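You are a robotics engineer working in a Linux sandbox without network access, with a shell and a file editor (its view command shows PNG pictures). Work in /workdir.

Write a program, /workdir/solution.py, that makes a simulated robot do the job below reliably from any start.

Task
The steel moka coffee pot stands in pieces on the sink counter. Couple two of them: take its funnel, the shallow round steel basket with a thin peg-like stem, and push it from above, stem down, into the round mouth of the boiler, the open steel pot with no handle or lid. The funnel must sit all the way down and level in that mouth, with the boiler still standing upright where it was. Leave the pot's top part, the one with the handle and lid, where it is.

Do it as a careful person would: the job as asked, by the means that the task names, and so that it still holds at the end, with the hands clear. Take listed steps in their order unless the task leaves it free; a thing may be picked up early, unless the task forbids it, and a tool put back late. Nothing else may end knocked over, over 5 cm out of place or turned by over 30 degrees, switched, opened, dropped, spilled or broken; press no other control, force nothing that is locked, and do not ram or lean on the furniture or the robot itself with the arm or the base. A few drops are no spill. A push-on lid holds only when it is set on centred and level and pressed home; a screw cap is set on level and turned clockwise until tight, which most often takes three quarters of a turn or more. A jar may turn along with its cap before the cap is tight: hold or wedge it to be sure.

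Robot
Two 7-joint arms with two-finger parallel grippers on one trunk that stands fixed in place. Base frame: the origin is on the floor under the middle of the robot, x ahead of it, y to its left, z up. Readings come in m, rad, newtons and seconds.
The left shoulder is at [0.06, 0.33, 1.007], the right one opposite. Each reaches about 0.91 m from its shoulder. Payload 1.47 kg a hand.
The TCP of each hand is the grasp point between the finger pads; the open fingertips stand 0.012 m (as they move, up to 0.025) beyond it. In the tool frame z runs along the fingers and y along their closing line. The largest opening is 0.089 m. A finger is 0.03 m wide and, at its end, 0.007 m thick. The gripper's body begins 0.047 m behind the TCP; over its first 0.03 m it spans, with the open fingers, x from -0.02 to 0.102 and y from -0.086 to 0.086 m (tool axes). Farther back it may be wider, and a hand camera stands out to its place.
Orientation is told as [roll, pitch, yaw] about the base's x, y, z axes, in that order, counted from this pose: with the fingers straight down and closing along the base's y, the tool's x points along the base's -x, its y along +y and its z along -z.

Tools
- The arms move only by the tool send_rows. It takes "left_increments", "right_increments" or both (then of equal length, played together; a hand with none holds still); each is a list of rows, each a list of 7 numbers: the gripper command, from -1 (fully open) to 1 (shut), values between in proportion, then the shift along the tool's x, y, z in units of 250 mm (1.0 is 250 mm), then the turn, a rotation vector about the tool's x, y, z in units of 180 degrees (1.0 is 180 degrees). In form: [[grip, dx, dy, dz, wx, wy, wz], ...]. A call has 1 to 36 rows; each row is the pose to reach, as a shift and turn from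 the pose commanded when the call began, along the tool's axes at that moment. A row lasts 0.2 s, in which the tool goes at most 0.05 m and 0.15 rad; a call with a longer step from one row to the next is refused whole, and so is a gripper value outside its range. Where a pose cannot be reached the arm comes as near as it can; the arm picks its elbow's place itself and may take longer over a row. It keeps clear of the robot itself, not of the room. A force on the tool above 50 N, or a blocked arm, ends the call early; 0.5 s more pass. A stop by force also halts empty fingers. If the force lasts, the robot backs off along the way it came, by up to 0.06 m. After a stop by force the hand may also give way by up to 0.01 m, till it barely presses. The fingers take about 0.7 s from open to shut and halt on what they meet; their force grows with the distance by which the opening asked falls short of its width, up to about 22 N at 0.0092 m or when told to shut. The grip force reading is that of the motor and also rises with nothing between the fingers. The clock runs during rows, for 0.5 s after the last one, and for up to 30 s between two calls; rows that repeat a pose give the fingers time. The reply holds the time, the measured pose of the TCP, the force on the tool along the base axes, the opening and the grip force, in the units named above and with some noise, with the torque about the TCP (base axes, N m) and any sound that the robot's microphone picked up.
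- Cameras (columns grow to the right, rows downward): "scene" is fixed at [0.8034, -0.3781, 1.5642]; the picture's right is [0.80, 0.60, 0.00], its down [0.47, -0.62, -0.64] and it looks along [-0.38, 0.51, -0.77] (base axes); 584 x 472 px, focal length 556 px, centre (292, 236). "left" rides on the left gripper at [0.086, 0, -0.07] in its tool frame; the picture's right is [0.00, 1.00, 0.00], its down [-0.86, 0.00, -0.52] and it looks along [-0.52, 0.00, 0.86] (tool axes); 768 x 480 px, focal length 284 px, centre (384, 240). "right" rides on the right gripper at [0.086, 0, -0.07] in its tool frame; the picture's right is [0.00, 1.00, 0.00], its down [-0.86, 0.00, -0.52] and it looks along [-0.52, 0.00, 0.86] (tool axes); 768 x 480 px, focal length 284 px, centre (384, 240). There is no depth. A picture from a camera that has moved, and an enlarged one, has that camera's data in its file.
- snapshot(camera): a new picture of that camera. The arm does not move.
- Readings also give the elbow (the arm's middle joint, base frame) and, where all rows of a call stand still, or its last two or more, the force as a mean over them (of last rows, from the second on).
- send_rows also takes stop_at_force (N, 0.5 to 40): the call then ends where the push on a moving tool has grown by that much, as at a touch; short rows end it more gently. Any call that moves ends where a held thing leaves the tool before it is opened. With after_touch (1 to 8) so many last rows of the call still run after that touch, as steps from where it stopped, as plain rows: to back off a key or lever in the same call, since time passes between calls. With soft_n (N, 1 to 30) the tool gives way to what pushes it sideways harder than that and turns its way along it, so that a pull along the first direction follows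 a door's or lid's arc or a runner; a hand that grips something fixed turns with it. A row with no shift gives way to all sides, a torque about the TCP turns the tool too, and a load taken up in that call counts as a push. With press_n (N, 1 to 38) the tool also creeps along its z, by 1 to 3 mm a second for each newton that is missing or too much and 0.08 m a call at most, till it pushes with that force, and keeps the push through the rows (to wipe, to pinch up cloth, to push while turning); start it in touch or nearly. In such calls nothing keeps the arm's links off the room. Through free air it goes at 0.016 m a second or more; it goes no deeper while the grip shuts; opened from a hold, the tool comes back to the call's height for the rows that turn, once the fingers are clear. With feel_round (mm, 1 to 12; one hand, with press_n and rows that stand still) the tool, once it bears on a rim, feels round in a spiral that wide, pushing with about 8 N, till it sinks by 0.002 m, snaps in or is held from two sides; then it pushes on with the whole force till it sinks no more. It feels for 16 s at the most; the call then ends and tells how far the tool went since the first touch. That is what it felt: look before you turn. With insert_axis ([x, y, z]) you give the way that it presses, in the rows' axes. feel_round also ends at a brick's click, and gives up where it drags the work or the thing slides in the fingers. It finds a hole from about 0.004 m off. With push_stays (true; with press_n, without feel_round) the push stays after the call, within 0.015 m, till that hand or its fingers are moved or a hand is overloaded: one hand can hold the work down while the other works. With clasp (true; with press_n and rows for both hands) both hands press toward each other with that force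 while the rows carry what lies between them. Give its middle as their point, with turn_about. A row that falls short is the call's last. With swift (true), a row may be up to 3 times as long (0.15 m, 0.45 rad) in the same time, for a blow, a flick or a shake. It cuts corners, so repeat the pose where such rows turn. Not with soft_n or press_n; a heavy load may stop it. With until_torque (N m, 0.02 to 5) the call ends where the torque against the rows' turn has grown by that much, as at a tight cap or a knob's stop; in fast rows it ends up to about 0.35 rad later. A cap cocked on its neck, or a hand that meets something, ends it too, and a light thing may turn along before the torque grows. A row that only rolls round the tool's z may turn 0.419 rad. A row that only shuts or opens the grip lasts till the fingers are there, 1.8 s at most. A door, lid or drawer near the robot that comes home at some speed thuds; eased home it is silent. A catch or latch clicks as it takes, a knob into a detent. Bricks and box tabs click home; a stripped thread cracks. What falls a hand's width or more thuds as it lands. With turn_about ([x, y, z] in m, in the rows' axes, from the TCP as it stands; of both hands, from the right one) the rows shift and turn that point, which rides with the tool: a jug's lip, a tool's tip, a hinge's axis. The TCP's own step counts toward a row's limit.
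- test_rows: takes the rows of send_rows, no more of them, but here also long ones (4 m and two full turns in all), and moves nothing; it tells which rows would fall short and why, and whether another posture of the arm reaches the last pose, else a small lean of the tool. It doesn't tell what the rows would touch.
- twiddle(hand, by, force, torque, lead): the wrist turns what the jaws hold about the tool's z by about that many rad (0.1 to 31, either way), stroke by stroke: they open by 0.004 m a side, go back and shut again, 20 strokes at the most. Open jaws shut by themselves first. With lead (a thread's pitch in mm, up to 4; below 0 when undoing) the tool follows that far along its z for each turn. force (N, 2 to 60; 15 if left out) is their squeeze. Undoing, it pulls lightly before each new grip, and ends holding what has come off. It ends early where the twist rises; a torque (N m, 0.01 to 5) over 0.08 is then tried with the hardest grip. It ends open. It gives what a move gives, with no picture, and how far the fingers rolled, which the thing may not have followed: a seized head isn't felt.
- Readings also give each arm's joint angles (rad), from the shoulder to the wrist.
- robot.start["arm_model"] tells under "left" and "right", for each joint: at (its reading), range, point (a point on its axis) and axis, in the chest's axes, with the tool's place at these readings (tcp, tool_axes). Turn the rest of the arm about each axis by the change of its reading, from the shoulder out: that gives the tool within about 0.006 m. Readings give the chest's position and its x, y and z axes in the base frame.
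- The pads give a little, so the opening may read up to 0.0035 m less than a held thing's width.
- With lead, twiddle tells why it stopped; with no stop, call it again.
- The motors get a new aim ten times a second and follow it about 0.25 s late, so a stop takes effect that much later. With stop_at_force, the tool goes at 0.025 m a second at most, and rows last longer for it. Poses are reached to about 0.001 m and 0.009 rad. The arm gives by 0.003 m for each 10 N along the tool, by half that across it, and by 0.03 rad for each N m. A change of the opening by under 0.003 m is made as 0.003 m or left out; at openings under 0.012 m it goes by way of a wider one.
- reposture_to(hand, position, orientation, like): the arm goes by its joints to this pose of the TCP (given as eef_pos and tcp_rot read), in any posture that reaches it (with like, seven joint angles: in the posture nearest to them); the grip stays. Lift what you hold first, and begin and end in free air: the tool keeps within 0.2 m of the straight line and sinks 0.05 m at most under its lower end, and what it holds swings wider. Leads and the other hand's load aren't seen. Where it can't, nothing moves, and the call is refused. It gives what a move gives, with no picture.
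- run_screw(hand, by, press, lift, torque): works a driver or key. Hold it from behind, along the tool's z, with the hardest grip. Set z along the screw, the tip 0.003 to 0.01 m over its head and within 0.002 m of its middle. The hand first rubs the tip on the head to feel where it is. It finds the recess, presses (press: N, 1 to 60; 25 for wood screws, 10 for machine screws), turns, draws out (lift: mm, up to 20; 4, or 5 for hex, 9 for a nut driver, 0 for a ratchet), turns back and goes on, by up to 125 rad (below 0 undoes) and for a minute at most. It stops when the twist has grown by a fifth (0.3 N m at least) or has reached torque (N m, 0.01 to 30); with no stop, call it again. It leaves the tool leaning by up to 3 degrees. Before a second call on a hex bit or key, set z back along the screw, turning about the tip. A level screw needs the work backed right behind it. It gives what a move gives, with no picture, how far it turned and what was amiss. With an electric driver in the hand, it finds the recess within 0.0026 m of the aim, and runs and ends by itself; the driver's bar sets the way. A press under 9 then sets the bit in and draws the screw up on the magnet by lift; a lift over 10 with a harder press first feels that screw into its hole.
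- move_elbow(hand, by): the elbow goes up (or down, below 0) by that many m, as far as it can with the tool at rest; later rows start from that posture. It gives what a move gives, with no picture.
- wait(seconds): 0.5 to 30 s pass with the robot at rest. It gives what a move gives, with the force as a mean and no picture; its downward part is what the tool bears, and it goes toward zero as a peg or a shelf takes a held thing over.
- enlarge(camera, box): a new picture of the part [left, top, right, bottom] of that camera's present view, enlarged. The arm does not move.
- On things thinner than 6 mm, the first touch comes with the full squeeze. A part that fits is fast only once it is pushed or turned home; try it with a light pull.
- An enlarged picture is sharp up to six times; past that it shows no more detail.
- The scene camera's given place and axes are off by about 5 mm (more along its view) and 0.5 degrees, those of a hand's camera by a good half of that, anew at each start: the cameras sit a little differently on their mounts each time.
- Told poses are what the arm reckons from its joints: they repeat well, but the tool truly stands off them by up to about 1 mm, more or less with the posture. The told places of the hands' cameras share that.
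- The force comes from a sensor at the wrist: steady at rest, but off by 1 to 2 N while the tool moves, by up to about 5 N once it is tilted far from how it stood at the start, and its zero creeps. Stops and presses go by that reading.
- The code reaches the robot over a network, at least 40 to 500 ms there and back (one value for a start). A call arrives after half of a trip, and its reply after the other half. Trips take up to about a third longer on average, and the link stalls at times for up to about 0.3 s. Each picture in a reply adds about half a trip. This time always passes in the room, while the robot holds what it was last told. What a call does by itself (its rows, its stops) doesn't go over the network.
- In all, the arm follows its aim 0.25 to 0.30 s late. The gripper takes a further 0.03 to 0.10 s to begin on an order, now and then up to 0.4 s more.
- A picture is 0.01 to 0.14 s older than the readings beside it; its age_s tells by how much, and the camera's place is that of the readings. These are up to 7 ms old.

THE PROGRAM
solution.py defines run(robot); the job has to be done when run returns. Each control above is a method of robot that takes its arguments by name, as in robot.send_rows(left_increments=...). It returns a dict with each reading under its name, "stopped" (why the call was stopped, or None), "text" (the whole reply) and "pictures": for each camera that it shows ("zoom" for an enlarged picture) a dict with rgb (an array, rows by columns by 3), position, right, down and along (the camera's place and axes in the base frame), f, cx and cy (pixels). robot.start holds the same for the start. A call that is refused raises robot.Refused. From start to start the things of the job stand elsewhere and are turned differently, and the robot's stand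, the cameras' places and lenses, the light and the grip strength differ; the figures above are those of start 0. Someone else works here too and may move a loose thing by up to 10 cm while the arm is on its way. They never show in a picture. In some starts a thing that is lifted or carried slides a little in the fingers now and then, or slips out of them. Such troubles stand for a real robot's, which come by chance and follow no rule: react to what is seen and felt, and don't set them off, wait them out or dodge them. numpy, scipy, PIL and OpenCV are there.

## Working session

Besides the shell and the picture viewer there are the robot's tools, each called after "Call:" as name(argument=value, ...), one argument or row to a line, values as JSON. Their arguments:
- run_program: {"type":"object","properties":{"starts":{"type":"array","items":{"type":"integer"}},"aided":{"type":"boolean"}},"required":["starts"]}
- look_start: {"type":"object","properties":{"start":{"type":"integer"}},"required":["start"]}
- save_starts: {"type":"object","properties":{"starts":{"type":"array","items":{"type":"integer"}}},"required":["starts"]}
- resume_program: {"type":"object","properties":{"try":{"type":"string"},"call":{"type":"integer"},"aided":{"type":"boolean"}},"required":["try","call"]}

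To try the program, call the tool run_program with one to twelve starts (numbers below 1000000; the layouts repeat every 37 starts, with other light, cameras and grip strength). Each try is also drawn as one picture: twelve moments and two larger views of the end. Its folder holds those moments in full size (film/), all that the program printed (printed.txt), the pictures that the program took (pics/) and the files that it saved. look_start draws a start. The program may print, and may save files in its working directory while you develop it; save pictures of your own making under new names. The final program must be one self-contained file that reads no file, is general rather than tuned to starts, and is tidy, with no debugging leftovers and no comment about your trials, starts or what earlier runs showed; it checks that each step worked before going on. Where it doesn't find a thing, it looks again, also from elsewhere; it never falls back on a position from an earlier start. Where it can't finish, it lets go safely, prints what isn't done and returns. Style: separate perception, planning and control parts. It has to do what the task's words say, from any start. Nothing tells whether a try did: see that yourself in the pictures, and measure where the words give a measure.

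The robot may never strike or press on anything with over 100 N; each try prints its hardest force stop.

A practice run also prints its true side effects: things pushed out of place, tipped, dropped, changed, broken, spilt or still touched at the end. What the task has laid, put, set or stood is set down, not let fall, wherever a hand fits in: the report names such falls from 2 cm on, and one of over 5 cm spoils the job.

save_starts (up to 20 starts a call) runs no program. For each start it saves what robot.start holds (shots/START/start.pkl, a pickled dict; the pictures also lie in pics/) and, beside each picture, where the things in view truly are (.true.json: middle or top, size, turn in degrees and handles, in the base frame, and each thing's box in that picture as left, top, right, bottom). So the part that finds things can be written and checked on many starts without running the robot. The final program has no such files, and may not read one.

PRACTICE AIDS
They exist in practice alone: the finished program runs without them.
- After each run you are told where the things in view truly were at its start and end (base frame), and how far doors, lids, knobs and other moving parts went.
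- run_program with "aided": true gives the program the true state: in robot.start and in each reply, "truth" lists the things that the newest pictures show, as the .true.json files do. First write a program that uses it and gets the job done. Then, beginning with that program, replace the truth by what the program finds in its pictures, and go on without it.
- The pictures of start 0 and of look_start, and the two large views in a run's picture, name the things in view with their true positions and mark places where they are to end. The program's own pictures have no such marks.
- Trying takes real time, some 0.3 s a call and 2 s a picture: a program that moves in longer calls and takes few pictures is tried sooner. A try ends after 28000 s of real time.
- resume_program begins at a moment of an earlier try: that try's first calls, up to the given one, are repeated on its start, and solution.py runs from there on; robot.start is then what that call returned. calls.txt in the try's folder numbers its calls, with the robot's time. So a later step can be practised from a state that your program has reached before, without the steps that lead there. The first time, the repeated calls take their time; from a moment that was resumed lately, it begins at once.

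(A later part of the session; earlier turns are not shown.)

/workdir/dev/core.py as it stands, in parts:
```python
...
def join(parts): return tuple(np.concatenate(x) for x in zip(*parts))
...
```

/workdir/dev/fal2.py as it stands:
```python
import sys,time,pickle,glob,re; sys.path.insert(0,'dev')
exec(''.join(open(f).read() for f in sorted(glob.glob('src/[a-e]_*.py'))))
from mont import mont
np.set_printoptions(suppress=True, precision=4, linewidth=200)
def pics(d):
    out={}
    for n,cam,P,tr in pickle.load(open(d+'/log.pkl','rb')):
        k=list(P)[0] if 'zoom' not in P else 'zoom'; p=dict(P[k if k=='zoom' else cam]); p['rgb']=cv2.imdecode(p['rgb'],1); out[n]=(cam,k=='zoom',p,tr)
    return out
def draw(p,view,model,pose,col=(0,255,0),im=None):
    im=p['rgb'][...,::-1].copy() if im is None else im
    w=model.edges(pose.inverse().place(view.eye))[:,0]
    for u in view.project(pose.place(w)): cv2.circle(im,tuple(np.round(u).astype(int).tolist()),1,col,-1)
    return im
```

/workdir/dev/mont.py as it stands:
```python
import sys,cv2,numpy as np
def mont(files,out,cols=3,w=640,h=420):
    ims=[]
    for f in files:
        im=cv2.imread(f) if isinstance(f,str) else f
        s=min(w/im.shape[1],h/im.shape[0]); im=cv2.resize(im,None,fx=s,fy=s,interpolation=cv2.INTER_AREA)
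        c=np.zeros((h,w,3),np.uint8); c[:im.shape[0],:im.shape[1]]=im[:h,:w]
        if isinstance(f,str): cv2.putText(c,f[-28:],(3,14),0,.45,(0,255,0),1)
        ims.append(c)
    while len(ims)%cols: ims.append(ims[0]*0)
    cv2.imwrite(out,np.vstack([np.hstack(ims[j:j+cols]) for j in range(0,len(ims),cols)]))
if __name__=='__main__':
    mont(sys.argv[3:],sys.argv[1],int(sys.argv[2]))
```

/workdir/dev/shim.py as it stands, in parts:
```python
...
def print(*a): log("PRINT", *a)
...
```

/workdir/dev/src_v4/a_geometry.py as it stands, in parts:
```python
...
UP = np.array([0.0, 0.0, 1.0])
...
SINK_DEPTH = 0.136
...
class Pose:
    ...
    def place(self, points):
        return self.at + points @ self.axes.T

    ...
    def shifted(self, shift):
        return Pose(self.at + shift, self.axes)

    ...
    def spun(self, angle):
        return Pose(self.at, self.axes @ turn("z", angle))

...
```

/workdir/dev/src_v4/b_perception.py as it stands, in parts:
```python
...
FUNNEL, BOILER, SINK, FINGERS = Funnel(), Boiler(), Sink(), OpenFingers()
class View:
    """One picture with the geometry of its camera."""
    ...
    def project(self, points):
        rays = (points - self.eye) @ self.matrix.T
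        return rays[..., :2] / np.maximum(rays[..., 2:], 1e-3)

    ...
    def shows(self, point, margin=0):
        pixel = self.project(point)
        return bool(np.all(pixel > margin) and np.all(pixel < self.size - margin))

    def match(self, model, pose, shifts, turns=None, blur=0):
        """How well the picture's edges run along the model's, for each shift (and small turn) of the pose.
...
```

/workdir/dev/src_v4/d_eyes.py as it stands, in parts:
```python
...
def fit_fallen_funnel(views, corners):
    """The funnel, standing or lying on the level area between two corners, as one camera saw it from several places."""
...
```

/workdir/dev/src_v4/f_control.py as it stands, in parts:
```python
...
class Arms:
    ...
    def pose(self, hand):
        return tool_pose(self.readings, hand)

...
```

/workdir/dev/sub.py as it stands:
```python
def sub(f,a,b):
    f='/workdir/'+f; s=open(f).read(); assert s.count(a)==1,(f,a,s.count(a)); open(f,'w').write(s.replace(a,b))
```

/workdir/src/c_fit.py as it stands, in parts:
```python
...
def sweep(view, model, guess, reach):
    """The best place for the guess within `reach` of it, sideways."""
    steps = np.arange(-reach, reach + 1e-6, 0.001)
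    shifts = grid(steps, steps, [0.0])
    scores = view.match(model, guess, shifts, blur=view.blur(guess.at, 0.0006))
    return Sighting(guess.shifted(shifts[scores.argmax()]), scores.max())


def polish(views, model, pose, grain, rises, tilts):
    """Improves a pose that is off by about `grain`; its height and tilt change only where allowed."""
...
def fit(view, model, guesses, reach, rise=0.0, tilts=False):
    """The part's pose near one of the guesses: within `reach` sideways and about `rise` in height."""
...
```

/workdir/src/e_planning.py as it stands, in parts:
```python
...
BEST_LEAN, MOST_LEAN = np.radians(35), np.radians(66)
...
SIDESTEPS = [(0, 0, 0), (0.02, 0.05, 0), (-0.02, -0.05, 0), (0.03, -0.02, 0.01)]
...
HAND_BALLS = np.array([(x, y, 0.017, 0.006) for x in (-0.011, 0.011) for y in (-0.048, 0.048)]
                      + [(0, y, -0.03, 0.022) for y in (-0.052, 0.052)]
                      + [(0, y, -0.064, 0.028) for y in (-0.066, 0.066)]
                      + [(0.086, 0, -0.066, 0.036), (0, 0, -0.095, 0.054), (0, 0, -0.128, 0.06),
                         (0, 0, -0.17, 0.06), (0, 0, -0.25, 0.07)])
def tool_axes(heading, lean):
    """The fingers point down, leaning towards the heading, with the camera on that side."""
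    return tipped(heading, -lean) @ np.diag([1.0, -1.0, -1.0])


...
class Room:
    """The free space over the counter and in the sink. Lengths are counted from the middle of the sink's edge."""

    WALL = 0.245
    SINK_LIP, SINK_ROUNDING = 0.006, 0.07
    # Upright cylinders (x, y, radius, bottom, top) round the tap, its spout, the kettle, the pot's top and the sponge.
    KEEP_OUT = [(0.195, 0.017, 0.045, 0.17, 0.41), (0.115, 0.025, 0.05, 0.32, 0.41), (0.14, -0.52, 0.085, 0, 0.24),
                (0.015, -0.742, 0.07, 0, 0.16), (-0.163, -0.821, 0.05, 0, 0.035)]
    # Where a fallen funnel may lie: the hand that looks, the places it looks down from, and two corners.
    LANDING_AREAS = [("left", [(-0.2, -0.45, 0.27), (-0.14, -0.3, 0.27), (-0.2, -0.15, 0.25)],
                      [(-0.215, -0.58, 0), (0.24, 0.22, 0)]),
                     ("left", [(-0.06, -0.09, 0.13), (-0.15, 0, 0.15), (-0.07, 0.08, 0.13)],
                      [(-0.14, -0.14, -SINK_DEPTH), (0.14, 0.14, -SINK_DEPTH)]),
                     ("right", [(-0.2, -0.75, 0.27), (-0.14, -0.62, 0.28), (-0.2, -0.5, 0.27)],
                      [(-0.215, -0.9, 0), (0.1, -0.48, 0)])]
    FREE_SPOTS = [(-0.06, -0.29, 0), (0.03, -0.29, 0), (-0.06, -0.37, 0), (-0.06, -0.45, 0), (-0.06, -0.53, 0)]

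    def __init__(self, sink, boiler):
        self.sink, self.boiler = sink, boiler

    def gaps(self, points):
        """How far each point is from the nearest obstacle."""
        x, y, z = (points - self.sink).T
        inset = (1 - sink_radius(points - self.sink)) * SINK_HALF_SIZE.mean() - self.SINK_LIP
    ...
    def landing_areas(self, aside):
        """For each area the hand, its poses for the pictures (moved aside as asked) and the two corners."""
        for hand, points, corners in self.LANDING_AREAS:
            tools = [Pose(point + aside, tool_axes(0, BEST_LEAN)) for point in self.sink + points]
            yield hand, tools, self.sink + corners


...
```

View /workdir/dev/o.png

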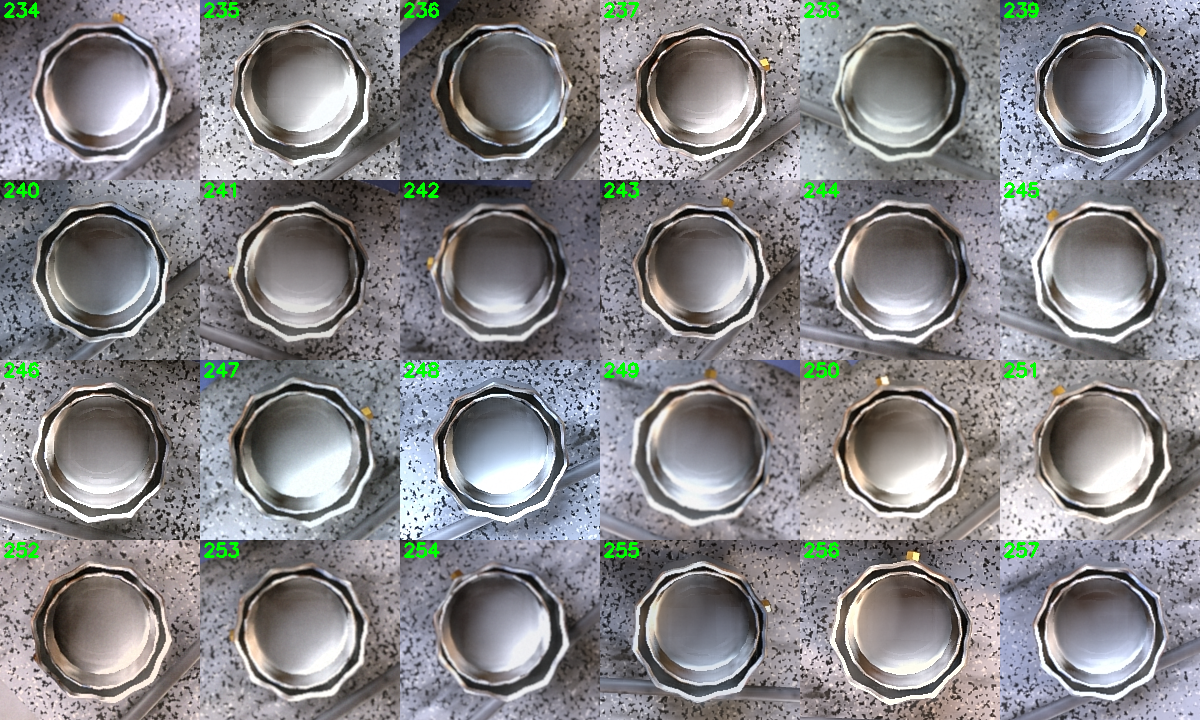

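View /workdir/runs/032_start236/film.png

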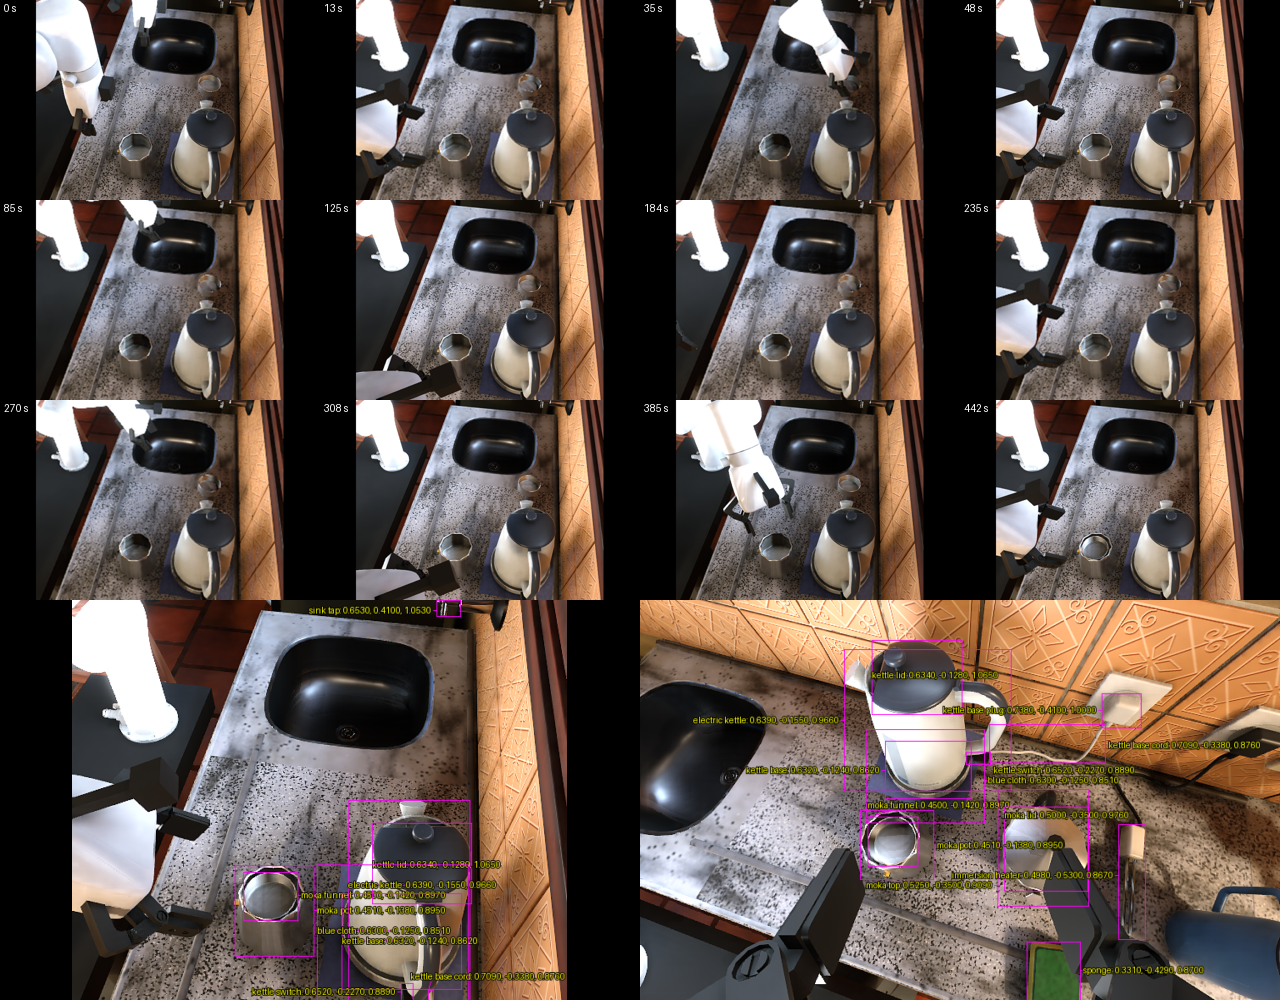

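```bash
cd /workdir && cat > dev/t24.py <<'E'
exec(open('dev/fal2.py').read())
import json
def load(f):
    p=json.load(open(f[:-4]+'.json')); p=p.get('camera',p) if isinstance(p.get('camera'),dict) else p
    p['rgb']=cv2.imread(f)[...,::-1].copy(); return p
if __name__=='__main__' and sys.argv[1]=='a':
    f=sorted(glob.glob('runs/033_start247/pics/*.png'))[-1]; p=load(f); v=View('left',p,np.zeros(3))
    ray=np.linalg.inv(v.matrix)@[384,290,1]; g=v.eye+ray*(.94-v.eye[2])/ray[2]
    b=fit(v,BOILER,[Pose(g,np.eye(3))],.025,.004); print(b.score,b.pose.at)
    for rise,tilts in ((0,True),(0,False),(.002,True),(.004,True)):
        u=fit(v,FUNNEL,[b.pose],.006,rise,tilts); print(rise,tilts,round(u.score,2),(u.pose.at-b.pose.at)*1e3,np.degrees(u.pose.tilt))
elif sys.argv[1]=='b':
    F=[f for f in sorted(glob.glob('runs/032_start236/pics/*left.png'))]; P=[(f,load(f)) for f in F]
    P=[(f,p) for f,p in P if abs(p['position'][2]-1.22)<.04 and p['along'][2]<-.97 and p['position'][0]<.45]; print([f[-12:] for f,p in P])
    sink=np.array([.643-.15,.343+.05,.85])
    for i in range(0,len(P)-2,3):
        V=[View('left',p,np.zeros(3)) for f,p in P[i:i+3]]
        s=fit_fallen_funnel(V,sink+np.array(Room.LANDING_AREAS[0][2])); print(round(s.score,2),s.pose.at.round(3),int(np.degrees(s.pose.tilt)),[round(float(v.match(FUNNEL,s.pose,np.zeros((1,3)))[0]),2) for v in V])
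    mont([draw(p,v,FUNNEL,s.pose) for (f,p),v in zip(P[i:i+3],V)],'dev/o.png',3,512,320)
E
python dev/t24.py a & python dev/t24.py b; wait
```

```text
0.9354749917984009 [ 0.6488 -0.1327  0.9348]
0 True 0.54 [ 3.8809 -1.7608  0.    ] 10.403601718455583
0 False 0.46 [ 6.4489 -2.0203  0.    ] 0.0
0.002 True 0.59 [ 3.8687 -1.3158 -7.606 ] 10.149835131805931
0.004 True 0.6 [ 3.783  -1.0909 -8.4568] 8.856494554923271
['047_left.png', '049_left.png', '051_left.png', '078_left.png', '080_left.png', '082_left.png', '128_left.png', '130_left.png', '133_left.png', '157_left.png', '159_left.png', '161_left.png']
0.36 [ 0.451 -0.131  0.946] 12 [0.5, 0.4, 0.19]
0.45 [0.637 0.124 0.936] 0 [0.46, 0.82, 0.12]
0.39 [ 0.45  -0.131  0.947] 15 [0.47, 0.48, 0.26]
0.52 [0.637 0.124 0.937] 0 [0.55, 0.75, 0.32]
```

```bash
cd /workdir && cat >> dev/t24.py <<'E'
elif sys.argv[1]=='c':
    f=sorted(glob.glob('runs/033_start247/pics/*.png'))[-1]; p=load(f); v=View('left',p,np.zeros(3)); b=Pose(np.array([0.6488,-0.1327,0.9348]),np.eye(3))
    for dz in (-.002,0,.002):
        for sp in range(4):
            s=sweep(v,FUNNEL,b.shifted(dz*UP).spun(sp*np.pi/40),.003); q=polish([v],FUNNEL,s.pose,.0005,False,True); print(dz,sp,round(float(s.score),2),((s.pose.at-b.at)*1e3).round(1),round(q.score,2),round(np.degrees(q.pose.tilt),1))
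    c=v.project(b.at).astype(int); A=cv2.resize(cv2.imread(f)[c[1]-80:c[1]+80,c[0]-80:c[0]+80],None,fx=3.2,fy=3.2,interpolation=cv2.INTER_CUBIC)
    im=cv2.imread('dev/o.png'); im=np.vstack([im,np.hstack([A,np.zeros((512,1024,3),np.uint8)])]); cv2.imwrite('dev/o2.png',im)
E
python dev/t24.py c
```

```text
-0.002 0 0.38 [ 3. -3. -2.] 0.51 4.2
-0.002 1 0.38 [ 3. -3. -2.] 0.51 4.6
-0.002 2 0.39 [ 3. -3. -2.] 0.52 5.1
-0.002 3 0.39 [ 3. -3. -2.] 0.53 4.8
0 0 0.37 [-3. -2.  0.] 0.5 4.3
0 1 0.36 [-3. -2.  0.] 0.48 3.1
0 2 0.37 [-3.  3.  0.] 0.47 3.6
0 3 0.37 [-3.  3.  0.] 0.47 3.2
0.002 0 0.4 [-3. -1.  2.] 0.48 3.4
0.002 1 0.39 [-3.  0.  2.] 0.47 3.1
0.002 2 0.4 [-3.  0.  2.] 0.47 2.7
0.002 3 0.4 [-3. -1.  2.] 0.49 3.2
```

View /workdir/dev/o2.png

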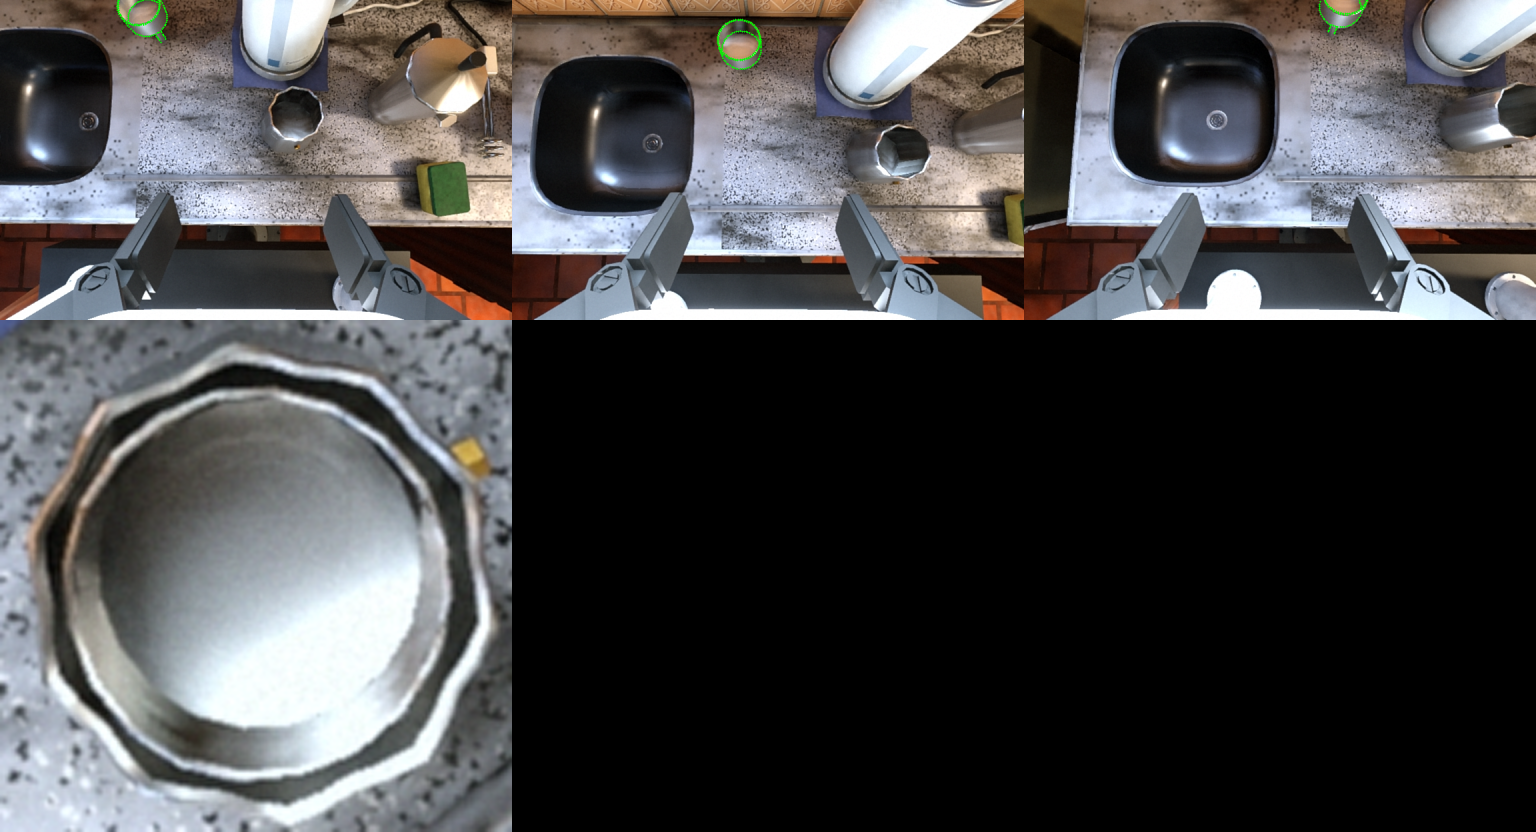

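```bash
cd /workdir && cat >> dev/t24.py <<'E'
elif sys.argv[1]=='d':
    f=sorted(glob.glob('runs/033_start247/pics/*.png'))[-1]; p=load(f); v=View('left',p,np.zeros(3))
    for z in (.935,.94,.945,.95):
        b=fit(v,BOILER,[Pose(np.array([.6488,-.1327,z]),np.eye(3))],.01,.002); u=fit(v,FUNNEL,[b.pose],.006,0,True)
        print(z,round(b.score,2),b.pose.at,round(u.score,2),round(np.degrees(u.pose.tilt),1))
E
python dev/t24.py d; python - <<'E'
exec(open('dev/sub.py').read())
f='src/e_planning.py'
s=open(f).read(); a=s.index('    # Where a fallen funnel'); b=s.index('    FREE_SPOTS')
s=s[:a]+'''    # Where a fallen funnel may lie: the hand that looks, its lean, the places it looks from, and two corners.
    LANDING_AREAS = [("left", 0.85, [(-0.16, -0.44, 0.27), (-0.1, -0.3, 0.27), (-0.16, -0.16, 0.25)],
                      [(-0.215, -0.58, 0), (0.24, 0.22, 0)]),
                     ("left", BEST_LEAN, [(-0.06, -0.09, 0.13), (-0.15, 0, 0.15), (-0.07, 0.08, 0.13)],
                      [(-0.14, -0.14, -SINK_DEPTH), (0.14, 0.14, -SINK_DEPTH)]),
                     ("right", 0.7, [(-0.2, -0.75, 0.27), (-0.14, -0.62, 0.28), (-0.2, -0.5, 0.27)],
                      [(-0.215, -0.9, 0), (0.1, -0.48, 0)])]
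'''+s[b:]
open(f,'w').write(s)
sub(f,'''        for hand, points, corners in self.LANDING_AREAS:
            tools = [Pose(point + aside, tool_axes(0, BEST_LEAN)) for point in self.sink + points]
''','''        for hand, lean, points, corners in self.LANDING_AREAS:
            tools = [Pose(point + aside, tool_axes(0, lean)) for point in self.sink + points]
''')
E
cat > dev/t25.py <<'E'
exec(open('dev/fal2.py').read())
# coverage of each landing area + clearance of the viewpoints
sink=np.array([.643,.343,.85]); R=Room(sink,Pose(np.array([.58,-.1,.94]),np.eye(3)))
for aside in SIDESTEPS:
  for hand,tools,c in R.landing_areas(aside):
    print(hand,'gap',[int(1e3*(R.gaps(t.place(HAND_BALLS[:,:3]))-HAND_BALLS[:,3]).min()) for t in tools],end=' ')
  print()
for hand,tools,c in list(R.landing_areas((0,0,0)))[::2]:
    V=[View('left',dict(rgb=np.zeros((480,768,3),np.uint8),position=t.place(np.array([.086,0,-.07])),right=t.axes@[0,1,0],down=t.axes@[-.86,0,-.52],along=t.axes@[-.52,0,.86],f=284,cx=384,cy=240),np.zeros(3)) for t in tools]
    for x in np.arange(c[1][0],c[0][0],-.04):
        print('%5.2f'%(x-sink[0]),' '.join(''.join(str(sum(v.shows(np.array([x,y,z]),30) for v in V)) for y in np.arange(c[1][1],c[0][1],-.03)) for z in (.88,.936)))
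E
python dev/t25.py
```

```text
0.935 0.94 [ 0.6488 -0.1327  0.9348] 0.54 11.3
0.94 0.94 [ 0.6488 -0.1327  0.9348] 0.54 18.9
0.945 0.85 [ 0.6502 -0.1351  0.9413] 0.53 6.5
0.95 0.96 [ 0.6503 -0.1343  0.9483] 0.8 0.9
left gap [154, 154, 177] left gap [97, 123, 76] right gap [123, 93, 153] 
left gap [154, 154, 194] left gap [52, 124, 82] right gap [99, 105, 153] 
left gap [154, 154, 151] left gap [103, 123, 86] right gap [139, 98, 153] 
left gap [148, 152, 161] left gap [89, 121, 41] right gap [107, 103, 163] 
 0.24 222233333333333333333333333 001111222222222222222222222
 0.20 222233333333333333333333333 112222333333333333333333333
 0.16 122223333333333333333333333 111222233333333333333333333
 0.12 122223333333333333333333333 111222233333333333333333333
 0.08 112222333333333333333333333 111122223333333333333333333
 0.04 112222333333333333333333333 111122223333333333333333333
-0.00 111222233333333333333333333 111112222333333333333333332
-0.04 111222233333333333333333333 011112222333333333333333332
-0.08 111122223333333333333333333 011111222233333333333333322
-0.12 111122223333333333333333333 001111222233333333333333322
-0.16 111112222333333333333333332 001111122223333333333333222
-0.20 011112222333333333333333332 000111111112222222222222111
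 0.10 33333333333333 33333333333333
 0.06 33333333333333 33333333333333
 0.02 33333333333333 33333333333333
-0.02 33333333333333 33333333333333
-0.06 33333333333333 33333333333333
-0.10 33333333333333 33333333333333
-0.14 33333333333333 33333333333332
-0.18 33333333333333 33333333333332
```

```bash
cd /workdir && ls && cmp solution.py dev/final_v4.py && echo same && diff -ru dev/src_v4 src; cat dev/build.sh; wc -l src/*.py
```

```text
__pycache__
a.txt
b.txt
dev
m.png
out
pics
runs
shots
solution.py
src
start0
same
diff -ru dev/src_v4/e_planning.py src/e_planning.py
--- dev/src_v4/e_planning.py	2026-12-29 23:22:22.427965820 +0000
+++ src/e_planning.py	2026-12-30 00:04:11.471701900 +0000
@@ -102,12 +102,12 @@
     # Upright cylinders (x, y, radius, bottom, top) round the tap, its spout, the kettle, the pot's top and the sponge.
     KEEP_OUT = [(0.195, 0.017, 0.045, 0.17, 0.41), (0.115, 0.025, 0.05, 0.32, 0.41), (0.14, -0.52, 0.085, 0, 0.24),
                 (0.015, -0.742, 0.07, 0, 0.16), (-0.163, -0.821, 0.05, 0, 0.035)]
-    # Where a fallen funnel may lie: the hand that looks, the places it looks down from, and two corners.
-    LANDING_AREAS = [("left", [(-0.2, -0.45, 0.27), (-0.14, -0.3, 0.27), (-0.2, -0.15, 0.25)],
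+    # Where a fallen funnel may lie: the hand that looks, its lean, the places it looks from, and two corners.
+    LANDING_AREAS = [("left", 0.85, [(-0.16, -0.44, 0.27), (-0.1, -0.3, 0.27), (-0.16, -0.16, 0.25)],
                       [(-0.215, -0.58, 0), (0.24, 0.22, 0)]),
-                     ("left", [(-0.06, -0.09, 0.13), (-0.15, 0, 0.15), (-0.07, 0.08, 0.13)],
+                     ("left", BEST_LEAN, [(-0.06, -0.09, 0.13), (-0.15, 0, 0.15), (-0.07, 0.08, 0.13)],
                       [(-0.14, -0.14, -SINK_DEPTH), (0.14, 0.14, -SINK_DEPTH)]),
-                     ("right", [(-0.2, -0.75, 0.27), (-0.14, -0.62, 0.28), (-0.2, -0.5, 0.27)],
+                     ("right", 0.7, [(-0.2, -0.75, 0.27), (-0.14, -0.62, 0.28), (-0.2, -0.5, 0.27)],
                       [(-0.215, -0.9, 0), (0.1, -0.48, 0)])]
     FREE_SPOTS = [(-0.06, -0.29, 0), (0.03, -0.29, 0), (-0.06, -0.37, 0), (-0.06, -0.45, 0), (-0.06, -0.53, 0)]
 
@@ -142,8 +142,8 @@
 
     def landing_areas(self, aside):
         """For each area the hand, its poses for the pictures (moved aside as asked) and the two corners."""
-        for hand, points, corners in self.LANDING_AREAS:
-            tools = [Pose(point + aside, tool_axes(0, BEST_LEAN)) for point in self.sink + points]
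+        for hand, lean, points, corners in self.LANDING_AREAS:
+            tools = [Pose(point + aside, tool_axes(0, lean)) for point in self.sink + points]
             yield hand, tools, self.sink + corners
 
 
#!/bin/bash
# build.sh            -> final program;  build.sh dev [extra.py] -> with logging shim
cd /workdir; cat src/*.py > solution.py
if [ "$1" = dev ]; then [ -n "$2" ] && cat $2 >> solution.py; cat dev/shim.py >> solution.py; fi
python -m py_compile solution.py && wc -l solution.py
  142 src/a_geometry.py
  186 src/b_perception.py
   46 src/c_fit.py
  104 src/d_eyes.py
  264 src/e_planning.py
   86 src/f_control.py
  257 src/g_job.py
 1085 total
```

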